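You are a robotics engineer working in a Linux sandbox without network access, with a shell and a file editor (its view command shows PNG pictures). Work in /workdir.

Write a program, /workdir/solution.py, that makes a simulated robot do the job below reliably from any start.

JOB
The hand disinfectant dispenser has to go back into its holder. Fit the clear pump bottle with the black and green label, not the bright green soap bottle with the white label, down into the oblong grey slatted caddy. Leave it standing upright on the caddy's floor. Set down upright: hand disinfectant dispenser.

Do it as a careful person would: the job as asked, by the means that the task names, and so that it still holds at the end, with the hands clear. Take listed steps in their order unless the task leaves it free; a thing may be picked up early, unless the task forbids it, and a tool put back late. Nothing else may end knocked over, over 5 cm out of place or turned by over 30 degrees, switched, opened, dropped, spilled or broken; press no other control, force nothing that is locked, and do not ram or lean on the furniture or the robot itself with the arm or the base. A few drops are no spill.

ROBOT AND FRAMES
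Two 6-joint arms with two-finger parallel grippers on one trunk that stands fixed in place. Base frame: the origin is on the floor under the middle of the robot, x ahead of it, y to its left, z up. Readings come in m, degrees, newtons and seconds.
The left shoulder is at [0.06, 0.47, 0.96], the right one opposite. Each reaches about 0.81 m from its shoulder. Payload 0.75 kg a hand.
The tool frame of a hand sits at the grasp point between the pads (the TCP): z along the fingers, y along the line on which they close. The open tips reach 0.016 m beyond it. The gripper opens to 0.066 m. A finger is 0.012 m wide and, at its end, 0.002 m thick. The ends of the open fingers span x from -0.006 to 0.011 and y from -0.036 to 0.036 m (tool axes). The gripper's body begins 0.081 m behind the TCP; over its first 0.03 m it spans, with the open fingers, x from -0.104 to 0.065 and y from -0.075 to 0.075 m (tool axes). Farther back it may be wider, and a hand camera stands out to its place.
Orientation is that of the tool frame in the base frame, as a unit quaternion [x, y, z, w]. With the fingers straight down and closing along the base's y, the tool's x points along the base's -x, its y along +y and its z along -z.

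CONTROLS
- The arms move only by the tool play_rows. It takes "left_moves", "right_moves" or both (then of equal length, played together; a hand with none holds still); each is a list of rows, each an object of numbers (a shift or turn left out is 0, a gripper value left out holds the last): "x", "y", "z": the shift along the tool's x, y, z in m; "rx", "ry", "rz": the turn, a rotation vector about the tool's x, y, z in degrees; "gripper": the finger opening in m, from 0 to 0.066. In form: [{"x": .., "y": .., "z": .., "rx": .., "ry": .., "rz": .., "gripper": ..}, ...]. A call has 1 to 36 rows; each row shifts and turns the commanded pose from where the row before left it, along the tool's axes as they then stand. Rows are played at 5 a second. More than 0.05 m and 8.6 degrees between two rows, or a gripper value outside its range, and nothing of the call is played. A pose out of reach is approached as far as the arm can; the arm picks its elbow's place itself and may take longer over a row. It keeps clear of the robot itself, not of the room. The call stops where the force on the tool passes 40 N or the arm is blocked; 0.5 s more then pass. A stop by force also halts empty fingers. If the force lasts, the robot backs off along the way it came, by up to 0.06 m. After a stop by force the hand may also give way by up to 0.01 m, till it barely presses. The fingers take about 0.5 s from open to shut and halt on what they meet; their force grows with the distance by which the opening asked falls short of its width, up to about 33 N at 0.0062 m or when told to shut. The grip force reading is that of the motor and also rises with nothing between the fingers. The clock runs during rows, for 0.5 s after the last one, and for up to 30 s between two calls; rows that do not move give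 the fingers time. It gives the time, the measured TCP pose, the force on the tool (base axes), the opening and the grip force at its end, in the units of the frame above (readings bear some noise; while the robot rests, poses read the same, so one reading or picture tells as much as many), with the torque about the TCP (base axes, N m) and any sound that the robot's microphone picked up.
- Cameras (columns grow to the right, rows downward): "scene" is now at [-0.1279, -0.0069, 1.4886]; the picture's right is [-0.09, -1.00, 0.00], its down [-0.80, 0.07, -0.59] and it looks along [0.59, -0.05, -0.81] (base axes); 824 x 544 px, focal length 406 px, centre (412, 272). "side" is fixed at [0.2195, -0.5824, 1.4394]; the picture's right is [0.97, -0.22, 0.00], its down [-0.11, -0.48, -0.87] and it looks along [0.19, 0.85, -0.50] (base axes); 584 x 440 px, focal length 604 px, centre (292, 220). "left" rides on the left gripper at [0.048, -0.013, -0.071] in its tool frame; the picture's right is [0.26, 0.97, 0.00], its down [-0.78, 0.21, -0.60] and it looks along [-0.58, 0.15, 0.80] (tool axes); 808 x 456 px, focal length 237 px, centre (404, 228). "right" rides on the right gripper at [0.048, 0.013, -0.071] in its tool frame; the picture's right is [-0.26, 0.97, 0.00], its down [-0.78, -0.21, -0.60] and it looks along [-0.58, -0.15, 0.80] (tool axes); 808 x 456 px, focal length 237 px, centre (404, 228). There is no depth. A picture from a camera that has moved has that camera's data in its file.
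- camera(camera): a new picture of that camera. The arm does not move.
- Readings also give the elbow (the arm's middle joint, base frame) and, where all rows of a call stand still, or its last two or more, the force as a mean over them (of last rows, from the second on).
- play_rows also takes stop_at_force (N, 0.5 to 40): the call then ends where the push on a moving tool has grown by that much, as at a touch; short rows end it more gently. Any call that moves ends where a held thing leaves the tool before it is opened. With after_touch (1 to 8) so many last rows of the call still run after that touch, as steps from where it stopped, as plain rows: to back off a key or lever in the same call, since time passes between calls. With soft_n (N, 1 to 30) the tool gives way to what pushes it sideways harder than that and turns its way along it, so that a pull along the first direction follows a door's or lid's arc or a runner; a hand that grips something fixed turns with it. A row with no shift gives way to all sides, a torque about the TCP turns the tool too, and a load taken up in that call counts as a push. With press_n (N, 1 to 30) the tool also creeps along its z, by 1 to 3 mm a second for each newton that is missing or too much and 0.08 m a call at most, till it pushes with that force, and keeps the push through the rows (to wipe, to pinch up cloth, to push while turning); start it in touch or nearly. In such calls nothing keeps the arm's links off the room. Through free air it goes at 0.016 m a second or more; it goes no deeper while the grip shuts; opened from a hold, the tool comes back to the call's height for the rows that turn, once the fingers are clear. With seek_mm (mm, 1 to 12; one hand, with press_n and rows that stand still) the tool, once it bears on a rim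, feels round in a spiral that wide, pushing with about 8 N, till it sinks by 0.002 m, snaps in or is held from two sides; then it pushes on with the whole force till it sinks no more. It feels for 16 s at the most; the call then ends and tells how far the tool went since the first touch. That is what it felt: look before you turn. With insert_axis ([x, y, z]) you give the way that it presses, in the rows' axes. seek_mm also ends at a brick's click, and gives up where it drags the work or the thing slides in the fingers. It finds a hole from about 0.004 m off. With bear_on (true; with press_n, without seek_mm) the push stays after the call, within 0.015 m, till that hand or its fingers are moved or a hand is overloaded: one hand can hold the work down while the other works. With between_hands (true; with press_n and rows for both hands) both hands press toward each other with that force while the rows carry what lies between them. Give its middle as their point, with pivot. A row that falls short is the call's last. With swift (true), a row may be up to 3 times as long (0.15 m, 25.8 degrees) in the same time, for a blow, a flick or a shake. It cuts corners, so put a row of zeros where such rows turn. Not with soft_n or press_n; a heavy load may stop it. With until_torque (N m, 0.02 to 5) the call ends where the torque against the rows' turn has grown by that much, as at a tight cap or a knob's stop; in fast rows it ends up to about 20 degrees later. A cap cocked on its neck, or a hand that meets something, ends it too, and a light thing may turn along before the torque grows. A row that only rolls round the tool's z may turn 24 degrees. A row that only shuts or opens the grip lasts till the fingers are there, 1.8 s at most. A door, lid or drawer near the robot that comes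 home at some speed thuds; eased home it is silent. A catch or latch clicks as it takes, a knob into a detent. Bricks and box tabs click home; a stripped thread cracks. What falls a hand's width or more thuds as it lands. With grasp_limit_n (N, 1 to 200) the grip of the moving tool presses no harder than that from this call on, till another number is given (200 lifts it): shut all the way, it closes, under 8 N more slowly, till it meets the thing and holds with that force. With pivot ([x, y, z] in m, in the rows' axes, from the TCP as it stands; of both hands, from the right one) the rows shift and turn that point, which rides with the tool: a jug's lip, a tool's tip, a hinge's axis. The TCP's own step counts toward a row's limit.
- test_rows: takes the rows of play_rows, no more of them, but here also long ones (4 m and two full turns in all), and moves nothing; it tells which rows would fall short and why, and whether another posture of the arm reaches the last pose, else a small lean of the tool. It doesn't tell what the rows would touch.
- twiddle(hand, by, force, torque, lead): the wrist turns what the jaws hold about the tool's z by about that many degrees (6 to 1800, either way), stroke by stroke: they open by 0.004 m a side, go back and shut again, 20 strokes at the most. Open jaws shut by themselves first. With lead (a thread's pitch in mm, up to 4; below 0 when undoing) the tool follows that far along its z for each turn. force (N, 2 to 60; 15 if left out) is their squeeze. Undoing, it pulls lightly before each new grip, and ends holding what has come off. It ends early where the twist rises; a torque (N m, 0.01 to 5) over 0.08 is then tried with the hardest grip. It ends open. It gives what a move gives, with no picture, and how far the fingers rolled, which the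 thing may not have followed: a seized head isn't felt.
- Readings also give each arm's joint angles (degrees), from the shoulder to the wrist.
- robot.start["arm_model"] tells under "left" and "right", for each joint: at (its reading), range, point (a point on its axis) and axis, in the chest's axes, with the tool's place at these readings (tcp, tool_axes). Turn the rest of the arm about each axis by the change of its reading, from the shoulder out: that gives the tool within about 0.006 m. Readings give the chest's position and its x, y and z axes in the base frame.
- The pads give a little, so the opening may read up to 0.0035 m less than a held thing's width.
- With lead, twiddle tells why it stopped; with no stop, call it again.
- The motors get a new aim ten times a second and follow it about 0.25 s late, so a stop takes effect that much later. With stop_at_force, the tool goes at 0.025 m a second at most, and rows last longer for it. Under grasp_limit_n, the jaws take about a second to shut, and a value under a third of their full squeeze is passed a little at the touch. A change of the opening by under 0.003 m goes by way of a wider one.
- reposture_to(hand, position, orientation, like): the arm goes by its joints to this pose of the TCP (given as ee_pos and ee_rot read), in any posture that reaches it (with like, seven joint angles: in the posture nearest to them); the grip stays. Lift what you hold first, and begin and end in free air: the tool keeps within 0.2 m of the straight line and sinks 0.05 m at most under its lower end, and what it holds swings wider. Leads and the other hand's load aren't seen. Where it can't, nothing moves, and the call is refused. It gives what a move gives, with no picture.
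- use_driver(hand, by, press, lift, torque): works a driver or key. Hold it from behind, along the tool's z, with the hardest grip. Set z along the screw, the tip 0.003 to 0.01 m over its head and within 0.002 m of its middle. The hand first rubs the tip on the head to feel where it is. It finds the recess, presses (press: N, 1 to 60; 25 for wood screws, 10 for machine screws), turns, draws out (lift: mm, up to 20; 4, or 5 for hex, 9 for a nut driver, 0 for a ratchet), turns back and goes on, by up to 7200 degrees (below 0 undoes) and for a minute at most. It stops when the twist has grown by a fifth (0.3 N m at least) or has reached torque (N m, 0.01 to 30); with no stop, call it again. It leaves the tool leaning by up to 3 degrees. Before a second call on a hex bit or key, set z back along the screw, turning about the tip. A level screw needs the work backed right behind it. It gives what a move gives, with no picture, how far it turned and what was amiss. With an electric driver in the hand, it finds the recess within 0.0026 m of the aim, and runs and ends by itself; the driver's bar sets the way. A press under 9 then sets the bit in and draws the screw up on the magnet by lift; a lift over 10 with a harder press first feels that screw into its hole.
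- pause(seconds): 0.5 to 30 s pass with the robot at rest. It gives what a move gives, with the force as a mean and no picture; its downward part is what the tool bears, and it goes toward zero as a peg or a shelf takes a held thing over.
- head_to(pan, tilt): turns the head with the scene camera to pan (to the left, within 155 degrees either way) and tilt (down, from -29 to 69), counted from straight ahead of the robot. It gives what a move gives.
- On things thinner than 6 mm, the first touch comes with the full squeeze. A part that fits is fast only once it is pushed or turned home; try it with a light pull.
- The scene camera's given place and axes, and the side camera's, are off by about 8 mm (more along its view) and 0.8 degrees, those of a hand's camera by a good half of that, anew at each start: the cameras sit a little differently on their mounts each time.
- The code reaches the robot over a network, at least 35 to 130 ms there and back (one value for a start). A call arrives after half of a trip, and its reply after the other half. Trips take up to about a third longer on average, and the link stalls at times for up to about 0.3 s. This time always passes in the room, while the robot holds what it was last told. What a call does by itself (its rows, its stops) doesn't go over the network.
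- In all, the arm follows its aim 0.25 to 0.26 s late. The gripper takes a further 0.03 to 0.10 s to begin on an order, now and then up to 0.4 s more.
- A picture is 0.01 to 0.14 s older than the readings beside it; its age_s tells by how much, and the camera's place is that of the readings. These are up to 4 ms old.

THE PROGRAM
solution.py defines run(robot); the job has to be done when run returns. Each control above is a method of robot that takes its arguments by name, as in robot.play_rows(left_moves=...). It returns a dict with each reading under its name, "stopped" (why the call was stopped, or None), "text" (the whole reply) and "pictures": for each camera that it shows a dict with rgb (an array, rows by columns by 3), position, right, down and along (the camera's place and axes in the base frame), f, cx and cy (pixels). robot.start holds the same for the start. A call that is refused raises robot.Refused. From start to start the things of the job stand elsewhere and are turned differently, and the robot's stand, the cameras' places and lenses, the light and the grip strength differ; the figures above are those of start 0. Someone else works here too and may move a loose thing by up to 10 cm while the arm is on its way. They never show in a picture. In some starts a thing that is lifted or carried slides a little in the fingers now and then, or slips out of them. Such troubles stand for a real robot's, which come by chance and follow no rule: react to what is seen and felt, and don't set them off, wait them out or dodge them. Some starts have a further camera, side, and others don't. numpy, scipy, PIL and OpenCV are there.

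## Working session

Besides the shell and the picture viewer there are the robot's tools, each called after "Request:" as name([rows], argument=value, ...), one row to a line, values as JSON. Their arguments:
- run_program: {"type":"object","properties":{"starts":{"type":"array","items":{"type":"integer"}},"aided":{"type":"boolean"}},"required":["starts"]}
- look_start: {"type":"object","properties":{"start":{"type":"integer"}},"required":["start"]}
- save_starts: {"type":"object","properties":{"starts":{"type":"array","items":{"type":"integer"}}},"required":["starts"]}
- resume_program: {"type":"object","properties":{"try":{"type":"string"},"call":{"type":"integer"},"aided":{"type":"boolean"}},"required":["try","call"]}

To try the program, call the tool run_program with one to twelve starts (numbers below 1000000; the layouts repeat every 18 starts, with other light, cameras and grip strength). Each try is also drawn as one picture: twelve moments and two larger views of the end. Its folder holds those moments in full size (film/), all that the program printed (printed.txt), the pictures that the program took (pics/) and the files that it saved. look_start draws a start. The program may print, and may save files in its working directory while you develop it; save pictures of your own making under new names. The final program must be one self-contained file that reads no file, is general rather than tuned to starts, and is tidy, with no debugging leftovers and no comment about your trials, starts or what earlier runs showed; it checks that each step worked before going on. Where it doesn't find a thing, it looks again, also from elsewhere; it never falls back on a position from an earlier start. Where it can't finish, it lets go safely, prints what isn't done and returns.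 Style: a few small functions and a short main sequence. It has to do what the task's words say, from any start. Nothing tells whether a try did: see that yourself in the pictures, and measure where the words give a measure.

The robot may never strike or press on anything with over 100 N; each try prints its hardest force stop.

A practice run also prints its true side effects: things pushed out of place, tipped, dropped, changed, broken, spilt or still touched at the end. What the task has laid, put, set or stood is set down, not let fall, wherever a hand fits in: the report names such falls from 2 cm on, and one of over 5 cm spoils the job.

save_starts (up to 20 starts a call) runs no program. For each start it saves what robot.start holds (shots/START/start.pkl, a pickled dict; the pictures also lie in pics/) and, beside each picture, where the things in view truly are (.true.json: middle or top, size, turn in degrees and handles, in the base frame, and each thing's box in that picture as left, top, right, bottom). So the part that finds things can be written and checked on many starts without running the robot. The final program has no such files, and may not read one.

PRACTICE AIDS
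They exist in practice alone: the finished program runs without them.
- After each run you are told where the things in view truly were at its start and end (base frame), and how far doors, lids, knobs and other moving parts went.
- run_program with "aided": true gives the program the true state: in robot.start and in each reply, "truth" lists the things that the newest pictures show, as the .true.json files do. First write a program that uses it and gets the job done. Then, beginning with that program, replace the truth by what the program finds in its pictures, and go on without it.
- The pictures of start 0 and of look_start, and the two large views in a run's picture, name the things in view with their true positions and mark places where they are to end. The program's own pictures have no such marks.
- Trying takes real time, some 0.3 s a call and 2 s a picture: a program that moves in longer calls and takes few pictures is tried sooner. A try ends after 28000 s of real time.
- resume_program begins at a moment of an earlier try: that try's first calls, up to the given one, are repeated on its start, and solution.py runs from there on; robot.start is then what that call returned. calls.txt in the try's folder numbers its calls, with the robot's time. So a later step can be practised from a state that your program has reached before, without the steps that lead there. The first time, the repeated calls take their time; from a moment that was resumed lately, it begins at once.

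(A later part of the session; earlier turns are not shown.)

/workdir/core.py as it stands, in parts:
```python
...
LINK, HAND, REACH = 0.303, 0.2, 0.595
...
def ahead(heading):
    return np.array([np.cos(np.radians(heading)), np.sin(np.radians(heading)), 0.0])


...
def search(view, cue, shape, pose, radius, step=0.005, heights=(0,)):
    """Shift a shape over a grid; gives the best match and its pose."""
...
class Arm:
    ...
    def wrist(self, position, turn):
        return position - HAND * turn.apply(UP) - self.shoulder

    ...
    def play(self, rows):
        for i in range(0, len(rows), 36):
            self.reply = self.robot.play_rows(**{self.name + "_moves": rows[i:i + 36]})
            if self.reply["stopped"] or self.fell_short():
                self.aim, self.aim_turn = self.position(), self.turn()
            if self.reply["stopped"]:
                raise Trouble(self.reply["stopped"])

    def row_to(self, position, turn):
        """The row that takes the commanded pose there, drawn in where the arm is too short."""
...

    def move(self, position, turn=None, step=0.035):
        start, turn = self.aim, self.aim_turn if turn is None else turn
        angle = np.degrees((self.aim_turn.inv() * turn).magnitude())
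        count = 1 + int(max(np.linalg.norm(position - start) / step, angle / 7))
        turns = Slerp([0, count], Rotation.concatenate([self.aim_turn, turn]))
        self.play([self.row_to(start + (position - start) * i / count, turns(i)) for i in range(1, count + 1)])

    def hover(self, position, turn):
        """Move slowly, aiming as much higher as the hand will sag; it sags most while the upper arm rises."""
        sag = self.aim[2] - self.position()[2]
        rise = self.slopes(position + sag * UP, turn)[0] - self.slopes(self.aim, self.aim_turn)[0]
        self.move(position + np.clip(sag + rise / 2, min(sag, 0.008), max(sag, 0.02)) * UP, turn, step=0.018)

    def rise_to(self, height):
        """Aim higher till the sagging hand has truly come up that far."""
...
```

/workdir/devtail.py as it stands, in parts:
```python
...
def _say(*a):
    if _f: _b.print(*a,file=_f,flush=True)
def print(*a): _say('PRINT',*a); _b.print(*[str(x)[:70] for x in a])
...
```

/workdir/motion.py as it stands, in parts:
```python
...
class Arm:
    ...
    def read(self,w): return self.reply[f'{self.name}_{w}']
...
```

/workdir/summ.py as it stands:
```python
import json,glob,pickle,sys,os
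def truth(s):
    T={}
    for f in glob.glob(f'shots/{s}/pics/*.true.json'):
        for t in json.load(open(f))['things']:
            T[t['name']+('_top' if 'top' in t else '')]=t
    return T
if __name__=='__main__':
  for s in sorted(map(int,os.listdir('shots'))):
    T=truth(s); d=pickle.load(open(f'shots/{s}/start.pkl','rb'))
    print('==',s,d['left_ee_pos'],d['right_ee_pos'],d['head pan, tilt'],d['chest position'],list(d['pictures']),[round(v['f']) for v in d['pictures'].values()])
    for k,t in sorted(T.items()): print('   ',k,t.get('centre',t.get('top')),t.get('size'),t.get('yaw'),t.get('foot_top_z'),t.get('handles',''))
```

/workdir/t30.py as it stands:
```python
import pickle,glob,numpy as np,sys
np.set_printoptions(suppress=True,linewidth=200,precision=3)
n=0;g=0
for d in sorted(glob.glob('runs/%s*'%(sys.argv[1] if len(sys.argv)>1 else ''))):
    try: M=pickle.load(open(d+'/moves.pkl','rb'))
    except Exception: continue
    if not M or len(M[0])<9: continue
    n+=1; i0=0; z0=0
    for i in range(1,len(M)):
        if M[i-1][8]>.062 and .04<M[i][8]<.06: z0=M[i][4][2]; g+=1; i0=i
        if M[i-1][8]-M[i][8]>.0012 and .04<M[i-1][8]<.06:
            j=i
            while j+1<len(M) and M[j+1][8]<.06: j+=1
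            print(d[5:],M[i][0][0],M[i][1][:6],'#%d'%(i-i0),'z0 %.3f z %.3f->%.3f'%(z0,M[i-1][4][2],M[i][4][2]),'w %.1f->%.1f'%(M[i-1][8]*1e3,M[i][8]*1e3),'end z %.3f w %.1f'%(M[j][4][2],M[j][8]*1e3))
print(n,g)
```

Request:
run_program(starts=[224,225,226,227,228,229,230,231,232,233,234,235])

```text
start 224: the program ran to its end; ended at 51 s after 43 calls; force stops 0; side effects: none; picture: runs/032_start224/film.png
truly, at the start (base frame, m): hand disinfectant bottle middle [0.563, 0.205, 0.974], turned 178.0 degrees; sink caddy top [0.51, -0.03, 0.907], turned -90.0 degrees; steel wool tuft middle [0.508, -0.095, 0.915], turned -90.0 degrees; sink caddy middle [0.51, -0.03, 0.926], turned -90.0 degrees; drip tray middle [0.51, -0.03, 0.908], turned -90.0 degrees; disinfectant pump middle [0.57, 0.21, 1.065], slid to -0.0 (shut 0.0, open 0.009)
truly, at the end (base frame, m): hand disinfectant bottle middle [0.513, -0.003, 0.981], turned 98.0 degrees; sink caddy top [0.51, -0.031, 0.907], turned -90.0 degrees; sink plug middle [0.41, -0.55, 0.913], turned -90.0 degrees; dish brush middle [0.59, 0.47, 0.92], turned -90.0 degrees; sink plug middle [0.41, -0.85, 0.913], turned -90.0 degrees; mug middle [0.66, 0.68, 0.947], turned -120.0 degrees
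truly, parts that move: disinfectant pump slides from 0 (shut) to 9 (open) mm: -0 at the start, -0 to -0 on the way, -0 at the end; store cupboard drawer slides from 0 (shut) to 595 (open) mm: 0 at the start, 0 to 0 on the way, 0 at the end; pan cupboard drawer slides from 0 (shut) to 595 (open) mm: 0 at the start, 0 to 0 on the way, 0 at the end; washing-up liquid flip lid turns from 0 (shut) to 150 (open) degrees: -0 at the start, -0 to -0 on the way, -0 at the end
The dispenser stands in the caddy.

start 225: the program ran to its end; ended at 53 s after 45 calls; force stops 0; side effects: none; picture: runs/032_start225/film.png
truly, at the start (base frame, m): hand disinfectant bottle middle [0.365, 0.072, 0.974], turned -172.0 degrees; sink caddy top [0.46, -0.13, 0.907], turned -90.0 degrees; disinfectant pump middle [0.371, 0.078, 1.065], slid to -0.0 (shut 0.0, open 0.009); steel wool tuft middle [0.458, -0.194, 0.915], turned -90.0 degrees; sink caddy middle [0.46, -0.13, 0.926], turned -90.0 degrees; drip tray middle [0.46, -0.13, 0.908], turned -90.0 degrees; store cupboard drawer middle [0.55, -0.142, 0.777], slid to 0.0 (shut 0.0, open 0.595); dish brush middle [0.54, 0.37, 0.92], turned -90.0 degrees; rubber glove middle [0.673, -0.339, 0.914]
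truly, at the end (base frame, m): hand disinfectant bottle middle [0.466, -0.124, 0.981], turned -94.0 degrees; sink caddy top [0.46, -0.13, 0.907], turned -90.0 degrees; sink plug middle [0.36, -0.65, 0.913], turned -90.0 degrees; mug middle [0.61, 0.58, 0.947], turned -120.0 degrees; dish brush middle [0.54, 0.37, 0.92], turned -90.0 degrees; teaspoon middle [0.57, 0.74, 0.907], turned -80.0 degrees; rubber glove middle [0.657, -0.415, 0.924]
truly, parts that move: disinfectant pump slides from 0 (shut) to 9 (open) mm: -0 at the start, -0 to -0 on the way, -0 at the end; store cupboard drawer slides from 0 (shut) to 595 (open) mm: 0 at the start, 0 to 0 on the way, 0 at the end
The dispenser stands in the caddy.

start 226: the program ran to its end; ended at 51 s after 43 calls; force stops 0; side effects: none; picture: runs/032_start226/film.png
truly, at the start (base frame, m): hand disinfectant bottle middle [0.432, 0.161, 0.974], turned 121.0 degrees; sink caddy top [0.46, -0.08, 0.907], turned -90.0 degrees; disinfectant pump middle [0.44, 0.157, 1.065], slid to -0.0 (shut 0.0, open 0.009); sink caddy middle [0.46, -0.08, 0.926], turned -90.0 degrees; steel wool tuft middle [0.458, -0.144, 0.915], turned -90.0 degrees; drip tray middle [0.46, -0.08, 0.908], turned -90.0 degrees; store cupboard drawer middle [0.55, -0.092, 0.777], slid to 0.0 (shut 0.0, open 0.595); dish brush middle [0.54, 0.42, 0.92], turned -90.0 degrees
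truly, at the end (base frame, m): hand disinfectant bottle middle [0.463, -0.065, 0.981], turned 105.0 degrees; sink caddy top [0.46, -0.08, 0.907], turned -90.0 degrees; sink plug middle [0.36, -0.6, 0.913], turned -90.0 degrees; dish brush middle [0.54, 0.42, 0.92], turned -90.0 degrees; mug middle [0.61, 0.63, 0.947], turned -120.0 degrees; teaspoon middle [0.57, 0.79, 0.907], turned -80.0 degrees
truly, parts that move: disinfectant pump slides from 0 (shut) to 9 (open) mm: -0 at the start, -0 to -0 on the way, -0 at the end; store cupboard drawer slides from 0 (shut) to 595 (open) mm: 0 at the start, 0 to 0 on the way, 0 at the end; pan cupboard drawer slides from 0 (shut) to 595 (open) mm: 0 at the start, 0 to 0 on the way, 0 at the end
The dispenser stands in the caddy.

start 227: the program ran to its end; ended at 56 s after 47 calls; force stops 0; side effects: none; picture: runs/032_start227/film.png
truly, at the start (base frame, m): hand disinfectant bottle middle [0.361, 0.139, 0.974], turned -122.0 degrees; sink caddy top [0.51, -0.13, 0.907], turned -90.0 degrees; disinfectant pump middle [0.36, 0.148, 1.065], slid to -0.0 (shut 0.0, open 0.009); steel wool tuft middle [0.508, -0.195, 0.915], turned -90.0 degrees; sink caddy middle [0.51, -0.13, 0.926], turned -90.0 degrees; drip tray middle [0.51, -0.13, 0.908], turned -90.0 degrees; dish brush middle [0.59, 0.37, 0.92], turned -90.0 degrees
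truly, at the end (base frame, m): hand disinfectant bottle middle [0.501, -0.114, 0.981], turned -92.0 degrees; sink caddy top [0.51, -0.13, 0.907], turned -90.0 degrees; sink plug middle [0.41, -0.65, 0.913], turned -90.0 degrees; mug middle [0.66, 0.58, 0.947], turned -120.0 degrees; dish brush middle [0.59, 0.37, 0.92], turned -90.0 degrees; teaspoon middle [0.62, 0.74, 0.907], turned -80.0 degrees
truly, parts that move: disinfectant pump slides from 0 (shut) to 9 (open) mm: -0 at the start, -0 to -0 on the way, -0 at the end; store cupboard drawer slides from 0 (shut) to 595 (open) mm: 0 at the start, 0 to 0 on the way, 0 at the end
The dispenser stands in the caddy.

start 228: the program ran to its end; ended at 55 s after 46 calls; force stops 0; side effects: none; picture: runs/032_start228/film.png
truly, at the start (base frame, m): hand disinfectant bottle middle [0.431, 0.126, 0.974], turned -127.0 degrees; sink caddy top [0.51, -0.23, 0.907], turned -90.0 degrees; disinfectant pump middle [0.431, 0.135, 1.065], slid to -0.0 (shut 0.0, open 0.009); sink caddy middle [0.51, -0.23, 0.926], turned -90.0 degrees; teaspoon middle [0.62, 0.64, 0.907], turned -80.0 degrees; drip tray middle [0.51, -0.23, 0.908], turned -90.0 degrees; steel wool tuft middle [0.508, -0.295, 0.915], turned -90.0 degrees; measuring jug middle [0.665, 0.85, 0.972], turned -70.0 degrees; mug middle [0.66, 0.48, 0.947], turned -120.0 degrees; tumbler middle [0.76, 0.67, 0.946], turned -90.0 degrees
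truly, at the end (base frame, m): hand disinfectant bottle middle [0.511, -0.217, 0.981], turned -91.0 degrees; sink caddy top [0.51, -0.23, 0.907], turned -90.0 degrees; sink plug middle [0.41, -0.75, 0.913], turned -90.0 degrees; disinfectant pump middle [0.506, -0.21, 1.072], slid to -0.0 (shut 0.0, open 0.009); teaspoon middle [0.62, 0.64, 0.907], turned -80.0 degrees; steel wool tuft middle [0.508, -0.295, 0.915], turned -90.0 degrees; mug middle [0.66, 0.48, 0.947], turned -120.0 degrees
truly, parts that move: disinfectant pump slides from 0 (shut) to 9 (open) mm: -0 at the start, -0 to -0 on the way, -0 at the end; store cupboard drawer slides from 0 (shut) to 595 (open) mm: 0 at the start, 0 to 0 on the way, 0 at the end; pan cupboard drawer slides from 0 (shut) to 595 (open) mm: 0 at the start, 0 to 0 on the way, 0 at the end
The dispenser stands in the caddy.

start 229: the program ran to its end; ended at 88 s after 65 calls; force stops 0; side effects: none; picture: runs/032_start229/film.png
truly, at the start (base frame, m): hand disinfectant bottle middle [0.391, 0.121, 0.974], turned 34.0 degrees; sink caddy top [0.46, -0.08, 0.907], turned -90.0 degrees; disinfectant pump middle [0.388, 0.113, 1.065], slid to -0.0 (shut 0.0, open 0.009); sink caddy middle [0.46, -0.08, 0.926], turned -90.0 degrees; steel wool tuft middle [0.458, -0.144, 0.915], turned -90.0 degrees; drip tray middle [0.46, -0.08, 0.908], turned -90.0 degrees; store cupboard drawer middle [0.55, -0.092, 0.777], slid to 0.0 (shut 0.0, open 0.595); dish brush middle [0.54, 0.42, 0.92], turned -90.0 degrees
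truly, at the end (base frame, m): hand disinfectant bottle middle [0.461, -0.066, 0.981], turned -83.0 degrees; sink caddy top [0.46, -0.08, 0.907], turned -90.0 degrees; sink plug middle [0.36, -0.6, 0.913], turned -90.0 degrees; dish brush middle [0.54, 0.42, 0.92], turned -90.0 degrees; mug middle [0.61, 0.63, 0.947], turned -120.0 degrees; teaspoon middle [0.57, 0.79, 0.907], turned -80.0 degrees
truly, parts that move: disinfectant pump slides from 0 (shut) to 9 (open) mm: -0 at the start, -0 to 0.2 on the way, -0 at the end; store cupboard drawer slides from 0 (shut) to 595 (open) mm: 0 at the start, 0 to 0 on the way, 0 at the end
Trouble: the bottle slid in the fingers
The dispenser stands in the caddy.

start 230: the program ran to its end; ended at 92 s after 72 calls; force stops 0; side effects: none; picture: runs/032_start230/film.png
truly, at the start (base frame, m): hand disinfectant bottle middle [0.307, 0.243, 0.974], turned 4.0 degrees; sink caddy top [0.46, -0.08, 0.907], turned -90.0 degrees; disinfectant pump middle [0.3, 0.237, 1.065], slid to -0.0 (shut 0.0, open 0.009); sink caddy middle [0.46, -0.08, 0.926], turned -90.0 degrees; drip tray middle [0.46, -0.08, 0.908], turned -90.0 degrees; steel wool tuft middle [0.458, -0.145, 0.915], turned -90.0 degrees; dish brush middle [0.54, 0.42, 0.92], turned -90.0 degrees; store cupboard drawer middle [0.55, -0.092, 0.777], slid to 0.0 (shut 0.0, open 0.595)
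truly, at the end (base frame, m): hand disinfectant bottle middle [0.46, -0.056, 0.981], turned -88.0 degrees; sink caddy top [0.46, -0.08, 0.907], turned -90.0 degrees; sink plug middle [0.36, -0.6, 0.913], turned -90.0 degrees; dish brush middle [0.54, 0.42, 0.92], turned -90.0 degrees; mug middle [0.61, 0.63, 0.947], turned -120.0 degrees; teaspoon middle [0.57, 0.79, 0.907], turned -80.0 degrees
truly, parts that move: disinfectant pump slides from 0 (shut) to 9 (open) mm: -0 at the start, -0 to -0 on the way, -0 at the end; store cupboard drawer slides from 0 (shut) to 595 (open) mm: 0 at the start, 0 to 0 on the way, 0 at the end; pan cupboard drawer slides from 0 (shut) to 595 (open) mm: 0 at the start, 0 to 0 on the way, 0 at the end
Trouble: the bottle slid in the fingers
The dispenser stands in the caddy.

start 231: the program ran to its end; ended at 51 s after 42 calls; force stops 0; side effects: none; picture: runs/032_start231/film.png
truly, at the start (base frame, m): hand disinfectant bottle middle [0.545, 0.256, 0.974], turned -145.0 degrees; sink caddy top [0.46, -0.03, 0.907], turned -90.0 degrees; disinfectant pump middle [0.548, 0.264, 1.065], slid to -0.0 (shut 0.0, open 0.009); sink caddy middle [0.46, -0.03, 0.926], turned -90.0 degrees; steel wool tuft middle [0.458, -0.094, 0.915], turned -90.0 degrees; drip tray middle [0.46, -0.03, 0.908], turned -90.0 degrees; dish brush middle [0.54, 0.47, 0.92], turned -90.0 degrees; store cupboard drawer middle [0.55, -0.042, 0.777], slid to 0.0 (shut 0.0, open 0.595); dish cloth middle [0.711, 0.169, 0.914], its own corners [[0.672, 0.2, 0.901], [0.628, 0.125, 0.902], [0.794, 0.098, 0.901], [0.803, 0.268, 0.904]], 29% lying open
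truly, at the end (base frame, m): hand disinfectant bottle middle [0.467, -0.023, 0.981], turned 90.0 degrees; sink caddy top [0.46, -0.03, 0.907], turned -90.0 degrees; sink plug middle [0.36, -0.55, 0.913], turned -90.0 degrees; dish brush middle [0.54, 0.47, 0.92], turned -90.0 degrees; mug middle [0.61, 0.68, 0.947], turned -120.0 degrees; sink plug middle [0.36, -0.85, 0.913], turned -90.0 degrees
truly, parts that move: disinfectant pump slides from 0 (shut) to 9 (open) mm: -0 at the start, -0 to -0 on the way, -0 at the end; store cupboard drawer slides from 0 (shut) to 595 (open) mm: 0 at the start, 0 to 0 on the way, 0 at the end; pan cupboard drawer slides from 0 (shut) to 595 (open) mm: 0 at the start, 0 to 0 on the way, 0 at the end; soap dispenser pump slides from 0 (shut) to 13 (open) mm: -0 at the start, -0 to -0 on the way, -0 at the end; washing-up liquid flip lid turns from 0 (shut) to 150 (open) degrees: -0 at the start, -0 to -0 on the way, -0 at the end
The dispenser stands in the caddy.

start 232: the program ran to its end; ended at 78 s after 63 calls; force stops 0; side effects: none; picture: runs/032_start232/film.png
truly, at the start (base frame, m): hand disinfectant bottle middle [0.547, 0.123, 0.974], turned -26.0 degrees; sink caddy top [0.51, -0.08, 0.907], turned -90.0 degrees; steel wool tuft middle [0.508, -0.145, 0.915], turned -90.0 degrees; sink caddy middle [0.51, -0.08, 0.926], turned -90.0 degrees; drip tray middle [0.51, -0.08, 0.908], turned -90.0 degrees; teaspoon middle [0.62, 0.79, 0.907], turned -80.0 degrees; disinfectant pump middle [0.538, 0.121, 1.065], slid to -0.0 (shut 0.0, open 0.009); mug middle [0.66, 0.63, 0.947], turned -120.0 degrees
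truly, at the end (base frame, m): hand disinfectant bottle middle [0.513, -0.06, 0.981], turned -72.0 degrees; sink caddy top [0.51, -0.08, 0.907], turned -90.0 degrees; sink plug middle [0.41, -0.6, 0.913], turned -90.0 degrees; dish brush middle [0.59, 0.42, 0.92], turned -90.0 degrees; mug middle [0.66, 0.63, 0.947], turned -120.0 degrees
truly, parts that move: disinfectant pump slides from 0 (shut) to 9 (open) mm: -0 at the start, -0 to -0 on the way, -0 at the end; store cupboard drawer slides from 0 (shut) to 595 (open) mm: 0 at the start, 0 to 0 on the way, 0 at the end; pan cupboard drawer slides from 0 (shut) to 595 (open) mm: 0 at the start, 0 to 0 on the way, 0 at the end; washing-up liquid flip lid turns from 0 (shut) to 150 (open) degrees: -0 at the start, -0 to -0 on the way, -0 at the end; soap dispenser pump slides from 0 (shut) to 13 (open) mm: -0 at the start, -0 to -0 on the way, -0 at the end
Trouble: the bottle slid in the fingers
The dispenser stands in the caddy.

start 233: the program ran to its end; ended at 90 s after 75 calls; force stops 0; side effects: none; picture: runs/032_start233/film.png
truly, at the start (base frame, m): hand disinfectant bottle middle [0.405, 0.198, 0.974], turned -86.0 degrees; sink caddy top [0.46, -0.18, 0.907], turned -90.0 degrees; disinfectant pump middle [0.399, 0.205, 1.065], slid to -0.0 (shut 0.0, open 0.009); sink caddy middle [0.46, -0.18, 0.926], turned -90.0 degrees; drip tray middle [0.46, -0.18, 0.908], turned -90.0 degrees; steel wool tuft middle [0.458, -0.244, 0.915], turned -90.0 degrees; dish brush middle [0.54, 0.32, 0.92], turned -90.0 degrees; store cupboard drawer middle [0.55, -0.192, 0.777], slid to 0.0 (shut 0.0, open 0.595)
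truly, at the end (base frame, m): hand disinfectant bottle middle [0.469, -0.177, 0.981], turned -90.0 degrees; sink caddy top [0.46, -0.18, 0.907], turned -90.0 degrees; sink plug middle [0.36, -0.7, 0.913], turned -90.0 degrees; mug middle [0.61, 0.53, 0.947], turned -120.0 degrees; teaspoon middle [0.57, 0.69, 0.907], turned -80.0 degrees; disinfectant pump middle [0.464, -0.17, 1.072], slid to -0.0 (shut 0.0, open 0.009); rubber glove middle [0.657, -0.465, 0.924]; dish brush middle [0.54, 0.32, 0.92], turned -90.0 degrees; steel wool tuft middle [0.458, -0.244, 0.915], turned -90.0 degrees
truly, parts that move: disinfectant pump slides from 0 (shut) to 9 (open) mm: -0 at the start, -0 to -0 on the way, -0 at the end; store cupboard drawer slides from 0 (shut) to 595 (open) mm: 0 at the start, 0 to 0 on the way, 0 at the end; pan cupboard drawer slides from 0 (shut) to 595 (open) mm: 0 at the start, 0 to 0 on the way, 0 at the end
The dispenser stands in the caddy.

start 234: the program ran to its end; ended at 48 s after 39 calls; force stops 0; side effects: none; picture: runs/032_start234/film.png
truly, at the start (base frame, m): hand disinfectant bottle middle [0.415, 0.161, 0.974], turned 74.0 degrees; sink caddy top [0.51, -0.03, 0.907], turned -90.0 degrees; disinfectant pump middle [0.418, 0.153, 1.065], slid to -0.0 (shut 0.0, open 0.009); steel wool tuft middle [0.508, -0.094, 0.915], turned -90.0 degrees; sink caddy middle [0.51, -0.03, 0.926], turned -90.0 degrees; drip tray middle [0.51, -0.03, 0.908], turned -90.0 degrees
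truly, at the end (base frame, m): hand disinfectant bottle middle [0.516, -0.003, 0.981], turned 99.0 degrees; sink caddy top [0.51, -0.03, 0.907], turned -90.0 degrees; sink plug middle [0.41, -0.55, 0.913], turned -90.0 degrees; dish brush middle [0.59, 0.47, 0.92], turned -90.0 degrees; sink plug middle [0.41, -0.85, 0.913], turned -90.0 degrees; mug middle [0.66, 0.68, 0.947], turned -120.0 degrees
truly, parts that move: disinfectant pump slides from 0 (shut) to 9 (open) mm: -0 at the start, -0 to -0 on the way, -0 at the end; store cupboard drawer slides from 0 (shut) to 595 (open) mm: 0 at the start, 0 to 0 on the way, 0 at the end; pan cupboard drawer slides from 0 (shut) to 595 (open) mm: 0 at the start, 0 to 0 on the way, 0 at the end
The dispenser stands in the caddy.

start 235: the program ran to its end; ended at 52 s after 40 calls; force stops 0; side effects: none; picture: runs/032_start235/film.png
truly, at the start (base frame, m): hand disinfectant bottle middle [0.374, -0.002, 0.974], turned 25.0 degrees; sink caddy top [0.51, -0.13, 0.907], turned -90.0 degrees; disinfectant pump middle [0.37, -0.01, 1.065], slid to -0.0 (shut 0.0, open 0.009); sink caddy middle [0.51, -0.13, 0.926], turned -90.0 degrees; steel wool tuft middle [0.508, -0.195, 0.915], turned -90.0 degrees; drip tray middle [0.51, -0.13, 0.908], turned -90.0 degrees; dish brush middle [0.59, 0.37, 0.92], turned -90.0 degrees
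truly, at the end (base frame, m): hand disinfectant bottle middle [0.507, -0.114, 0.981], turned 89.0 degrees; sink caddy top [0.51, -0.13, 0.907], turned -90.0 degrees; sink plug middle [0.41, -0.65, 0.913], turned -90.0 degrees; mug middle [0.66, 0.58, 0.947], turned -120.0 degrees; dish brush middle [0.59, 0.37, 0.92], turned -90.0 degrees; teaspoon middle [0.62, 0.74, 0.907], turned -80.0 degrees
truly, parts that move: disinfectant pump slides from 0 (shut) to 9 (open) mm: -0 at the start, -0 to -0 on the way, -0 at the end; store cupboard drawer slides from 0 (shut) to 595 (open) mm: 0 at the start, 0 to 0 on the way, 0 at the end
The dispenser stands in the caddy.
```

```bash
cd /workdir && cp core.py core_v5.py && python t30.py 032; cat > t36.py <<'E'
import glob,re,sys,numpy as np
np.set_printoptions(suppress=True,linewidth=200,precision=3)
arr=lambda s:np.array(re.search(r'\[([^]]*)\]',s).group(1).split(),float)
for d in sorted(sum((glob.glob(f'runs/{a}*') for a in sys.argv[1:]),[])):
    L=open(d+'/say.txt').read().split('\n'); out=[]
    for i,l in enumerate(L):
        if l.startswith('PLAN'):
            b=arr(L[i-1]); F=[]
            for m in L[i+1:]:
                if m.startswith('     fit'): F.append((float(m.split()[1]),arr(m)))
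                if ' grip ' in m: break
            P=[b]+[f[1] for f in F]
            out.append('%s m%.2f'%([int(1e3*np.linalg.norm((p-q)[:2])) for p,q in zip(P,P[1:])],min(f[0] for f in F)))
    mf=min(float(L[i+2].split()[1]) for i,l in enumerate(L) if 'locate_foot' in l)
    print(d[5:].replace('_start','/'),*out,'foot %.2f'%mf,'end',[l for l in L if l.startswith('     bottle')][-1].split()[-1])
E
python t36.py 026 032
```

```text
032_start229 r carry_ #1 z0 0.982 z 0.982->1.059 w 48.1->40.3 end z 1.026 w 40.0
032_start230 l carry_ #1 z0 0.985 z 0.985->1.074 w 46.2->43.1 end z 1.018 w 43.1
032_start232 l carry_ #1 z0 0.976 z 0.976->1.058 w 47.4->2.1 end z 1.058 w 2.1
12 16
026/212 [26, 30, 1] m0.64 foot 0.80 end 0.91
026/213 [25, 3, 1] m0.79 foot 0.70 end 0.95
026/214 [13, 4, 5] m0.52 foot 0.76 end 0.95
026/215 [27, 5, 4] m0.83 [26, 3, 2] m0.65 [31, 6, 0] m0.92 foot 0.84 end 0.91
026/216 [12, 10, 3] m0.70 foot 0.74 end 0.88
026/217 [11, 6, 2] m0.76 foot 0.76 end 0.95Traceback (most recent call last):
  File "/workdir/t36.py", line 14, in <module>
    mf=min(float(L[i+2].split()[1]) for i,l in enumerate(L) if 'locate_foot' in l)
ValueError: min() iterable argument is empty
```

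```bash
cd /workdir && sed -i "s/mf=min(\(.*\))$/mf=min((\1),default=0)/" t36.py && python t36.py 026 032 | tail -18; cut -c1-140 runs/026_start212/say.txt | sed 's/  */ /g; s/F \[[^]]*\]//' | sed -n 5,22p
```

```text
026/218 [13, 9, 3] m0.74 foot 0.00 end 0.45
026/219 [49, 10, 1] m0.57 [44, 12, 1] m0.66 foot 0.73 end 0.96
026/220 [4, 5, 1] m0.60 foot 0.82 end 0.91
026/221 [38, 7, 3] m0.70 [38, 9, 2] m0.71 [28, 11, 3] m0.96 foot 0.75 end 0.87
026/222 [9, 9, 1] m0.47 foot 0.86 end 0.89
026/223 [11, 17, 4] m0.70 foot 0.83 end 0.93
032/224 [8, 8, 1] m0.71 foot 0.67 end 0.86
032/225 [33, 10, 2] m0.80 foot 0.84 end 0.93
032/226 [25, 16, 4] m0.68 foot 0.69 end 0.92
032/227 [7, 20, 2, 0] m0.86 foot 0.81 end 0.96
032/228 [10, 7, 1] m0.88 foot 0.85 end 0.93
032/229 [10, 4, 2] m0.71 [23, 3, 3] m0.68 foot 0.85 end 0.93
032/230 [16, 12, 3] m0.61 [17, 13, 1] m0.61 foot 0.80 end 0.92
032/231 [21, 3, 3] m0.86 foot 0.65 end 0.95
032/232 [2, 4, 2] m0.63 [5, 7, 1] m0.64 foot 0.81 end 0.9
032/233 [22, 5, 2] m0.77 [32, 7, 1] m0.91 foot 0.84 end 0.92
032/234 [13, 10, 1] m0.74 foot 0.73 end 0.93
032/235 [13, 6, 2] m0.77 foot 0.74 end 0.92
6 PIC 0 scene survey
 caddy [ 0.459 -0.07 0.9 90.425 0. 0. ]
 bottle [ 0.312 0.254 0.9 366.545 0. 0. ] 0.87
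PLAN left 6.545 35.0 [ 0.462 -0.045 0.907] -84.575 1.0
7 13.4s l approach [0.213 0.247 1.125] err [ 0. 5. -1.]  w 0.0659
8 PIC 1 left sight_from_hand
 fit 0.64 [ 0.338 0.251 0.892 362.496 3.86 -0.704]
9 15.0s l approach [0.252 0.243 1.016] err [-1. -0. 5.]  w 0.0659
10 PIC 2 left sight_from_hand
 fit 0.78 [ 0.31 0.239 0.911 361.942 -0.308 1.785]
11 16.0s l approach [0.262 0.237 0.998] err [-2. -1. 5.]  w 0.0659
12 PIC 3 left sight_from_hand
 fit 0.71 [ 0.309 0.238 0.91 361.607 -0.491 1.683]
13 17.8s l approach [0.312 0.239 0.985] err [-1. 1. 4.]  w 0.0659
14 19.3s l grip [0.313 0.239 0.985] err [-0. 0. 4.]  w 0.0466
15 PIC 4 scene grip
 caddy [ 0.459 -0.07 0.9 90.165 0. 0. ]
 fit 0.37 [ 0.312 0.254 0.9 368.347 0.686 0.643]
```

```bash
cd /workdir && cat > t37.py <<'E'
import glob,re,sys,numpy as np
from summ import truth
arr=lambda s:np.array(re.search(r'\[([^]]*)\]',s).group(1).split(),float)
T={s:truth(s)['hand disinfectant bottle'] for s in range(18)}
n=0;E=[]
for d in sorted(sum((glob.glob(f'runs/{a}*') for a in sys.argv[1:]),[])):
    try: L=open(d+'/say.txt').read().split('\n')
    except: continue
    s=int(d.split('start')[1].split('_')[0]); g=[l for l in L if ' grip [' in l]
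    if not g: continue
    n+=1; e=arr(g[0])[:2]-T[s%18]['centre'][:2]; E.append(np.linalg.norm(e))
    if np.linalg.norm(e)>.02: print(d,e.round(3))
print(n,np.percentile(E,[50,90]))
E
python t37.py 00 01[0-4] 026 027 029 031 032; grep -l "not where" runs/*/say.txt | tr '\n' ' '
```

```text
runs/012_start43 [-0.003  0.021]
runs/012_start47 [-0.016  0.014]
runs/014_start205 [-0.001  0.023]
runs/014_start209 [-0.013  0.016]
runs/026_start223 [-0.003  0.021]
runs/029_start43 [-0.002  0.02 ]
runs/029_start47 [-0.015  0.014]
runs/032_start227 [-0.016  0.013]
60 [0.00714109 0.02052801]
runs/006_start6/say.txt runs/014_start208/say.txt runs/019_start201/say.txt runs/019_start203/say.txt runs/019_start205/say.txt runs/022_start200/say.txt runs/024_start200/say.txt runs/027_start218/say.txt runs/028_start218/say.txt runs/029_start221/say.txt 
```

```bash
cd /workdir && cat > stale.py <<'E'

_survey=survey; _k=[0]
def survey(robot,arms):
    _k[0]+=1
    v,b,c=_survey(robot,arms)
    if _k[0]<=2:
        rng=np.random.default_rng(int(abs(robot.start['left_ee_pos'][0])*1e5)+_k[0])
        db=np.r_[rng.uniform(*((.07,.1) if _k[0]==1 else (.03,.07)))*ahead(rng.uniform(0,360)),rng.uniform(-25,25),0,0]; dc=np.r_[rng.uniform(.04,.08)*ahead(rng.uniform(60,300)),rng.uniform(-15,15),0,0]
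        _say('STALE',db,dc); b=b+db; c=c+dc
    return v,b,c
E
cat core.py devtail.py stale.py > solution.py
```

```text
(no output)
```

Request:
run_program(starts=[216,218,220,225,226,227,229,233], aided=true)

```text
start 216: the program ran to its end; ended at 95 s after 81 calls; force stops 0; side effects: none; picture: runs/033_start216/film.png
truly, at the start (base frame, m): hand disinfectant bottle middle [0.415, 0.161, 0.974], turned 74.0 degrees; sink caddy top [0.51, -0.03, 0.907], turned -90.0 degrees; disinfectant pump middle [0.418, 0.153, 1.065], slid to -0.0 (shut 0.0, open 0.009); steel wool tuft middle [0.508, -0.094, 0.915], turned -90.0 degrees; sink caddy middle [0.51, -0.03, 0.926], turned -90.0 degrees; drip tray middle [0.51, -0.03, 0.908], turned -90.0 degrees; dish brush middle [0.59, 0.47, 0.92], turned -90.0 degrees
truly, at the end (base frame, m): hand disinfectant bottle middle [0.511, -0.032, 0.981], turned 92.0 degrees; sink caddy top [0.51, -0.03, 0.907], turned -90.0 degrees; sink plug middle [0.41, -0.55, 0.913], turned -90.0 degrees; dish brush middle [0.59, 0.47, 0.92], turned -90.0 degrees; sink plug middle [0.41, -0.85, 0.913], turned -90.0 degrees; mug middle [0.66, 0.68, 0.947], turned -120.0 degrees
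truly, parts that move: disinfectant pump slides from 0 (shut) to 9 (open) mm: -0 at the start, -0 to -0 on the way, -0 at the end; store cupboard drawer slides from 0 (shut) to 595 (open) mm: 0 at the start, 0 to 0 on the way, 0 at the end
The dispenser stands in the caddy.

start 218: the program ran to its end; ended at 120 s after 98 calls; force stops 0; side effects: none; picture: runs/033_start218/film.png
truly, at the start (base frame, m): hand disinfectant bottle middle [0.451, 0.117, 0.974], turned 38.0 degrees; sink caddy top [0.46, -0.08, 0.907], turned -90.0 degrees; disinfectant pump middle [0.449, 0.109, 1.065], slid to -0.0 (shut 0.0, open 0.009); sink caddy middle [0.46, -0.08, 0.926], turned -90.0 degrees; steel wool tuft middle [0.458, -0.145, 0.915], turned -90.0 degrees; drip tray middle [0.46, -0.08, 0.908], turned -90.0 degrees; dish brush middle [0.54, 0.42, 0.92], turned -90.0 degrees
truly, at the end (base frame, m): hand disinfectant bottle middle [0.462, -0.057, 0.981], turned -83.0 degrees; sink caddy top [0.46, -0.08, 0.907], turned -90.0 degrees; sink plug middle [0.36, -0.6, 0.913], turned -90.0 degrees; dish brush middle [0.54, 0.42, 0.92], turned -90.0 degrees; mug middle [0.61, 0.63, 0.947], turned -120.0 degrees; teaspoon middle [0.57, 0.79, 0.907], turned -80.0 degrees
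truly, parts that move: disinfectant pump slides from 0 (shut) to 9 (open) mm: -0 at the start, -0 to -0 on the way, -0 at the end; store cupboard drawer slides from 0 (shut) to 595 (open) mm: 0 at the start, 0 to 0 on the way, 0 at the end
Trouble: the bottle does not come over the caddy
Trouble: the bottle is not where it was seen
The dispenser stands in the caddy.

start 220: the program ran to its end; ended at 94 s after 78 calls; force stops 0; side effects: none; picture: runs/033_start220/film.png
truly, at the start (base frame, m): hand disinfectant bottle middle [0.37, 0.233, 0.974], turned -14.0 degrees; sink caddy top [0.46, -0.03, 0.907], turned -90.0 degrees; disinfectant pump middle [0.362, 0.23, 1.065], slid to -0.0 (shut 0.0, open 0.009); steel wool tuft middle [0.458, -0.094, 0.915], turned -90.0 degrees; sink caddy middle [0.46, -0.03, 0.926], turned -90.0 degrees; drip tray middle [0.46, -0.03, 0.908], turned -90.0 degrees; dish brush middle [0.54, 0.47, 0.92], turned -90.0 degrees; store cupboard drawer middle [0.55, -0.042, 0.777], slid to 0.0 (shut 0.0, open 0.595)
truly, at the end (base frame, m): hand disinfectant bottle middle [0.46, -0.031, 0.981], turned -91.0 degrees; sink caddy top [0.46, -0.03, 0.907], turned -90.0 degrees; sink plug middle [0.36, -0.55, 0.913], turned -90.0 degrees; dish brush middle [0.54, 0.47, 0.92], turned -90.0 degrees; sink plug middle [0.36, -0.85, 0.913], turned -90.0 degrees; mug middle [0.61, 0.68, 0.947], turned -120.0 degrees
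truly, parts that move: disinfectant pump slides from 0 (shut) to 9 (open) mm: -0 at the start, -0 to -0 on the way, -0 at the end; store cupboard drawer slides from 0 (shut) to 595 (open) mm: 0 at the start, 0 to 0 on the way, 0 at the end; pan cupboard drawer slides from 0 (shut) to 595 (open) mm: 0 at the start, 0 to 0 on the way, 0 at the end
The dispenser stands in the caddy.

start 225: the program ran to its end; ended at 140 s after 115 calls; force stops 2, the hardest at 40 N; side effects: none; picture: runs/033_start225/film.png
truly, at the start (base frame, m): hand disinfectant bottle middle [0.365, 0.072, 0.974], turned -172.0 degrees; sink caddy top [0.46, -0.13, 0.907], turned -90.0 degrees; disinfectant pump middle [0.371, 0.078, 1.065], slid to -0.0 (shut 0.0, open 0.009); steel wool tuft middle [0.458, -0.194, 0.915], turned -90.0 degrees; sink caddy middle [0.46, -0.13, 0.926], turned -90.0 degrees; drip tray middle [0.46, -0.13, 0.908], turned -90.0 degrees; store cupboard drawer middle [0.55, -0.142, 0.777], slid to 0.0 (shut 0.0, open 0.595); dish brush middle [0.54, 0.37, 0.92], turned -90.0 degrees; rubber glove middle [0.673, -0.339, 0.914]
truly, at the end (base frame, m): hand disinfectant bottle middle [0.479, -0.121, 0.981], turned -93.0 degrees; sink caddy top [0.465, -0.13, 0.907], turned -90.0 degrees; sink plug middle [0.36, -0.65, 0.913], turned -90.0 degrees; mug middle [0.61, 0.58, 0.947], turned -120.0 degrees; dish brush middle [0.54, 0.37, 0.92], turned -90.0 degrees; teaspoon middle [0.57, 0.74, 0.907], turned -80.0 degrees; rubber glove middle [0.657, -0.415, 0.924]
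truly, parts that move: disinfectant pump slides from 0 (shut) to 9 (open) mm: -0 at the start, -0 to -0 on the way, -0 at the end; store cupboard drawer slides from 0 (shut) to 595 (open) mm: 0 at the start, 0 to 0 on the way, 0 at the end; pan cupboard drawer slides from 0 (shut) to 595 (open) mm: 0 at the start, 0 to 0 on the way, 0 at the end
Trouble: the bottle is not where it was seen
Trouble: stopped in row 3 (right hand): the force on the tool passed its limit 
Trouble: stopped in row 3 (right hand): the force on the tool passed its limit 
The dispenser stands in the caddy.

start 226: the program ran to its end; ended at 66 s after 54 calls; force stops 0; side effects: none; picture: runs/033_start226/film.png
truly, at the start (base frame, m): hand disinfectant bottle middle [0.432, 0.161, 0.974], turned 121.0 degrees; sink caddy top [0.46, -0.08, 0.907], turned -90.0 degrees; disinfectant pump middle [0.44, 0.157, 1.065], slid to -0.0 (shut 0.0, open 0.009); sink caddy middle [0.46, -0.08, 0.926], turned -90.0 degrees; steel wool tuft middle [0.458, -0.144, 0.915], turned -90.0 degrees; drip tray middle [0.46, -0.08, 0.908], turned -90.0 degrees; store cupboard drawer middle [0.55, -0.092, 0.777], slid to 0.0 (shut 0.0, open 0.595); dish brush middle [0.54, 0.42, 0.92], turned -90.0 degrees
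truly, at the end (base frame, m): hand disinfectant bottle middle [0.462, -0.064, 0.981], turned 95.0 degrees; sink caddy top [0.46, -0.08, 0.907], turned -90.0 degrees; sink plug middle [0.36, -0.6, 0.913], turned -90.0 degrees; dish brush middle [0.54, 0.42, 0.92], turned -90.0 degrees; mug middle [0.61, 0.63, 0.947], turned -120.0 degrees; teaspoon middle [0.57, 0.79, 0.907], turned -80.0 degrees
truly, parts that move: disinfectant pump slides from 0 (shut) to 9 (open) mm: -0 at the start, -0 to -0 on the way, -0 at the end; store cupboard drawer slides from 0 (shut) to 595 (open) mm: 0 at the start, 0 to 0 on the way, 0 at the end; pan cupboard drawer slides from 0 (shut) to 595 (open) mm: 0 at the start, 0 to 0 on the way, 0 at the end
Trouble: the bottle is not where it was seen
The dispenser stands in the caddy.

start 227: the program ran to its end; ended at 98 s after 82 calls; force stops 0; side effects: none; picture: runs/033_start227/film.png
truly, at the start (base frame, m): hand disinfectant bottle middle [0.361, 0.139, 0.974], turned -122.0 degrees; sink caddy top [0.51, -0.13, 0.907], turned -90.0 degrees; disinfectant pump middle [0.36, 0.148, 1.065], slid to -0.0 (shut 0.0, open 0.009); steel wool tuft middle [0.508, -0.195, 0.915], turned -90.0 degrees; sink caddy middle [0.51, -0.13, 0.926], turned -90.0 degrees; drip tray middle [0.51, -0.13, 0.908], turned -90.0 degrees; dish brush middle [0.59, 0.37, 0.92], turned -90.0 degrees
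truly, at the end (base frame, m): hand disinfectant bottle middle [0.503, -0.113, 0.981], turned -70.0 degrees; sink caddy top [0.51, -0.13, 0.907], turned -90.0 degrees; sink plug middle [0.41, -0.65, 0.913], turned -90.0 degrees; mug middle [0.66, 0.58, 0.947], turned -120.0 degrees; dish brush middle [0.59, 0.37, 0.92], turned -90.0 degrees; teaspoon middle [0.62, 0.74, 0.907], turned -80.0 degrees
truly, parts that move: disinfectant pump slides from 0 (shut) to 9 (open) mm: -0 at the start, -0 to -0 on the way, -0 at the end; store cupboard drawer slides from 0 (shut) to 595 (open) mm: 0 at the start, 0 to 0 on the way, 0 at the end; pan cupboard drawer slides from 0 (shut) to 595 (open) mm: 0 at the start, 0 to 0 on the way, 0 at the end
Trouble: the bottle slid in the fingers
The dispenser stands in the caddy.

start 229: the program ran to its end; ended at 94 s after 75 calls; force stops 0; side effects: none; picture: runs/033_start229/film.png
truly, at the start (base frame, m): hand disinfectant bottle middle [0.391, 0.121, 0.974], turned 34.0 degrees; sink caddy top [0.46, -0.08, 0.907], turned -90.0 degrees; disinfectant pump middle [0.388, 0.113, 1.065], slid to -0.0 (shut 0.0, open 0.009); sink caddy middle [0.46, -0.08, 0.926], turned -90.0 degrees; steel wool tuft middle [0.458, -0.144, 0.915], turned -90.0 degrees; drip tray middle [0.46, -0.08, 0.908], turned -90.0 degrees; store cupboard drawer middle [0.55, -0.092, 0.777], slid to 0.0 (shut 0.0, open 0.595); dish brush middle [0.54, 0.42, 0.92], turned -90.0 degrees
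truly, at the end (base frame, m): hand disinfectant bottle middle [0.466, -0.082, 0.981], turned 92.0 degrees; sink caddy top [0.46, -0.08, 0.907], turned -90.0 degrees; sink plug middle [0.36, -0.6, 0.913], turned -90.0 degrees; dish brush middle [0.54, 0.42, 0.92], turned -90.0 degrees; mug middle [0.61, 0.63, 0.947], turned -120.0 degrees; teaspoon middle [0.57, 0.79, 0.907], turned -80.0 degrees; sink plug middle [0.36, -0.9, 0.913], turned -90.0 degrees
truly, parts that move: disinfectant pump slides from 0 (shut) to 9 (open) mm: -0 at the start, -0 to -0 on the way, -0 at the end; store cupboard drawer slides from 0 (shut) to 595 (open) mm: 0 at the start, 0 to 0 on the way, 0 at the end
The dispenser stands in the caddy.

start 233: the program ran to its end; ended at 102 s after 80 calls; force stops 0; side effects: none; picture: runs/033_start233/film.png
truly, at the start (base frame, m): hand disinfectant bottle middle [0.405, 0.198, 0.974], turned -86.0 degrees; sink caddy top [0.46, -0.18, 0.907], turned -90.0 degrees; disinfectant pump middle [0.399, 0.205, 1.065], slid to -0.0 (shut 0.0, open 0.009); sink caddy middle [0.46, -0.18, 0.926], turned -90.0 degrees; drip tray middle [0.46, -0.18, 0.908], turned -90.0 degrees; steel wool tuft middle [0.458, -0.244, 0.915], turned -90.0 degrees; dish brush middle [0.54, 0.32, 0.92], turned -90.0 degrees; store cupboard drawer middle [0.55, -0.192, 0.777], slid to 0.0 (shut 0.0, open 0.595)
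truly, at the end (base frame, m): hand disinfectant bottle middle [0.47, -0.178, 0.981], turned -90.0 degrees; sink caddy top [0.46, -0.18, 0.907], turned -90.0 degrees; sink plug middle [0.36, -0.7, 0.913], turned -90.0 degrees; mug middle [0.61, 0.53, 0.947], turned -120.0 degrees; teaspoon middle [0.57, 0.69, 0.907], turned -80.0 degrees; disinfectant pump middle [0.465, -0.171, 1.072], slid to -0.0 (shut 0.0, open 0.009); rubber glove middle [0.657, -0.465, 0.924]; dish brush middle [0.54, 0.32, 0.92], turned -90.0 degrees; steel wool tuft middle [0.458, -0.244, 0.915], turned -90.0 degrees
truly, parts that move: disinfectant pump slides from 0 (shut) to 9 (open) mm: -0 at the start, -0 to 0.2 on the way, -0 at the end; store cupboard drawer slides from 0 (shut) to 595 (open) mm: 0 at the start, 0 to 0 on the way, 0 at the end; pan cupboard drawer slides from 0 (shut) to 595 (open) mm: 0 at the start, 0 to 0 on the way, 0 at the end; dial turns from 0 (shut) to 355 (open) degrees: 0 at the start, 0 to 0 on the way, 0 at the end
Trouble: the bottle is not where it was seen
The dispenser stands in the caddy.
```

```bash
cd /workdir && cut -c1-140 runs/033_start225/say.txt | sed 's/  */ /g' | grep -vE "^ fit|^ caddy" | grep -E -B7 -A5 "STOP" | cut -c1-110 | head -40; grep PLAN runs/033_start225/say.txt; python - <<'E'
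import glob,re,numpy as np
o=[]
for d in glob.glob('/workdir/runs/026*')+glob.glob('/workdir/runs/032*')+glob.glob('/workdir/runs/014*'):
    F=[(np.linalg.norm(np.array(m.group(1).split(),float)),l.split()[2:4]) for l in open(d+'/say.txt') for m in [re.search(r'F \[([^]]*)\]',l)] if m]
    o.append((round(max(F)[0]),max(F)[1],d[-3:]))
print(sorted(o)[-8:])
E
```

```text
54 71.4s r approach [0.382 0.122 0.994] err [-1. -2. 1.] F [ -8. -18. 1.] w 0.0659
55 PIC 11 right sight_from_hand true [0.402, 0.172, 0.974] -131.0 0 caddy [0.46, -0.13] -90.0
56 73.2s r approach [0.416 0.161 0.983] err [-1. -0. 2.] F [-11. -24. -2.] w 0.0659
57 74.6s r grip [0.417 0.162 0.984] err [-0. 0. 3.] F [ -9. -22. 0.] w 0.0473
58 PIC 12 scene grip true [0.405, 0.171, 0.974] -131.0 1 caddy [0.46, -0.13] -90.0
59 76.8s r carry_to [0.417 0.163 1.05 ] err [ 0. 1. -9.] F [-11. -26. -9.] w 0.0473
60 77.9s r carry_to [0.421 0.15 1.027] err [ -6. 39. -55.] F [-12. -27. -8.] w 0.0473
STOP stopped in row 3 (right hand): the force on the tool passed its limit at 40 N (the readings are from afte
PRINT Trouble: stopped in row 3 (right hand): the force on the tool passed its limit at 40 N (the readings are
61 79.1s r put_back [0.421 0.152 1.072] err [ 0. 1. -0.] F [-14. -30. -11.] w 0.0473
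62 80.2s r put_back [0.422 0.143 1.043] err [ -6. 32. -52.] F [-14. -28. -9.] w 0.0473
STOP stopped in row 3 (right hand): the force on the tool passed its limit at 40 N (the readings are from afte
PRINT Trouble: stopped in row 3 (right hand): the force on the tool passed its limit at 40 N (the readings are
63 81.1s r lower_to_touch [0.423 0.144 1.036] err [1. 1. 3.] F [4. 7. 5.] w 0.0473
64 82.1s r lower_to_touch [0.423 0.144 1.024] err [1. 1. 1.] F [4. 7. 5.] w 0.0473
65 83.0s r lower_to_touch [0.422 0.144 1.016] err [1. 1. 3.] F [4. 3. 5.] w 0.0473
66 84.0s r lower_to_touch [0.423 0.144 1.008] err [1. 1. 4.] F [1. 1. 4.] w 0.0473
PLAN left -6.69 35.0 [0.412 0.173 0.9  ] 45.0 0.0
PLAN left 30.854 35.0 [0.392 0.071 0.9  ] 15.0 0.0
PLAN right 53.853 30.0 [ 0.466 -0.121  0.907] 90.721 1.0
PLAN right 57.302 35.0 [ 0.466 -0.121  0.907] 90.542 1.0
[(32, ['r', 'carry_to'], '201'), (32, ['r', 'park'], '234'), (33, ['l', 'carry_to'], '214'), (33, ['l', 'carry_to'], '232'), (33, ['r', 'approach'], '210'), (33, ['r', 'carry_to'], '222'), (34, ['r', 'carry_to'], '228'), (34, ['r', 'park'], '220')]
```

```bash
cd /workdir && python - <<'E'
s=open('core.py').read()
old=s[s.index("    def move(self"):s.index("    def hover")]
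new='''    def move(self, position, turn=None, step=0.035):
        """Go straight to a pose, more slowly where the arm is nearly stretched out."""
        start, turn = self.aim, self.aim_turn if turn is None else turn
        angle = np.degrees((self.aim_turn.inv() * turn).magnitude())
        count = 1 + int(max(np.linalg.norm(position - start) / step, angle / 7))
        turns = Slerp([0, count], Rotation.concatenate([self.aim_turn, turn]))
        rows, done = [], 0
        while done < count:
            stretch = np.linalg.norm(self.wrist(self.aim, self.aim_turn))
            done = min(count, done + np.interp(stretch, [0.56, REACH], [1, 0.3]))
            rows.append(self.row_to(start + (position - start) * done / count, turns(done)))
        self.play(rows)

'''
s=s.replace(old,new)
open('core.py','w').write(s)
E
grep -E "survey" runs/033_start225/say.txt | cut -c1-60; cat core.py devtail.py > solution.py
```

```text
6   PIC 0 scene survey true [0.365, 0.072, 0.974] -172.0 0 c
40   PIC 6 scene survey true [0.402, 0.172, 0.974] -131.0 0 
49   PIC 8 scene survey true [0.402, 0.172, 0.974] -131.0 0 
79   PIC 13 scene survey true [0.411, 0.15, 0.974] -128.0 0 
115   PIC 21 scene survey true [0.479, -0.121, 0.981] -93.0 
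```

Request:
resume_program(try="033_start225", call=47, aided=true)

```text
start 225: the program ran to its end; ended at 159 s after 77 calls; force stops 2, the hardest at 40 N; side effects: none; picture: runs/034_start225/film.png
truly, at the start (base frame, m): hand disinfectant bottle middle [0.365, 0.072, 0.974], turned -172.0 degrees; sink caddy top [0.46, -0.13, 0.907], turned -90.0 degrees; disinfectant pump middle [0.371, 0.078, 1.065], slid to -0.0 (shut 0.0, open 0.009); steel wool tuft middle [0.458, -0.194, 0.915], turned -90.0 degrees; sink caddy middle [0.46, -0.13, 0.926], turned -90.0 degrees; drip tray middle [0.46, -0.13, 0.908], turned -90.0 degrees; store cupboard drawer middle [0.55, -0.142, 0.777], slid to 0.0 (shut 0.0, open 0.595); dish brush middle [0.54, 0.37, 0.92], turned -90.0 degrees; rubber glove middle [0.673, -0.339, 0.914]
truly, at the end (base frame, m): hand disinfectant bottle middle [0.478, -0.122, 0.981], turned -93.0 degrees; sink caddy top [0.464, -0.129, 0.907], turned -91.0 degrees; sink plug middle [0.36, -0.65, 0.913], turned -90.0 degrees; mug middle [0.61, 0.58, 0.947], turned -120.0 degrees; dish brush middle [0.54, 0.37, 0.92], turned -90.0 degrees; teaspoon middle [0.57, 0.74, 0.907], turned -80.0 degrees; rubber glove middle [0.657, -0.415, 0.924]
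truly, parts that move: disinfectant pump slides from 0 (shut) to 9 (open) mm: -0 at the start, -0 to -0 on the way, -0 at the end; store cupboard drawer slides from 0 (shut) to 595 (open) mm: 0 at the start, 0 to 0 on the way, 0 at the end; pan cupboard drawer slides from 0 (shut) to 595 (open) mm: 0 at the start, 0 to 0 on the way, 0 at the end
Trouble: stopped in row 4 (right hand): the force on the tool passed its limit 
Trouble: stopped in row 3 (right hand): the force on the tool passed its limit 
The dispenser stands in the caddy.
```

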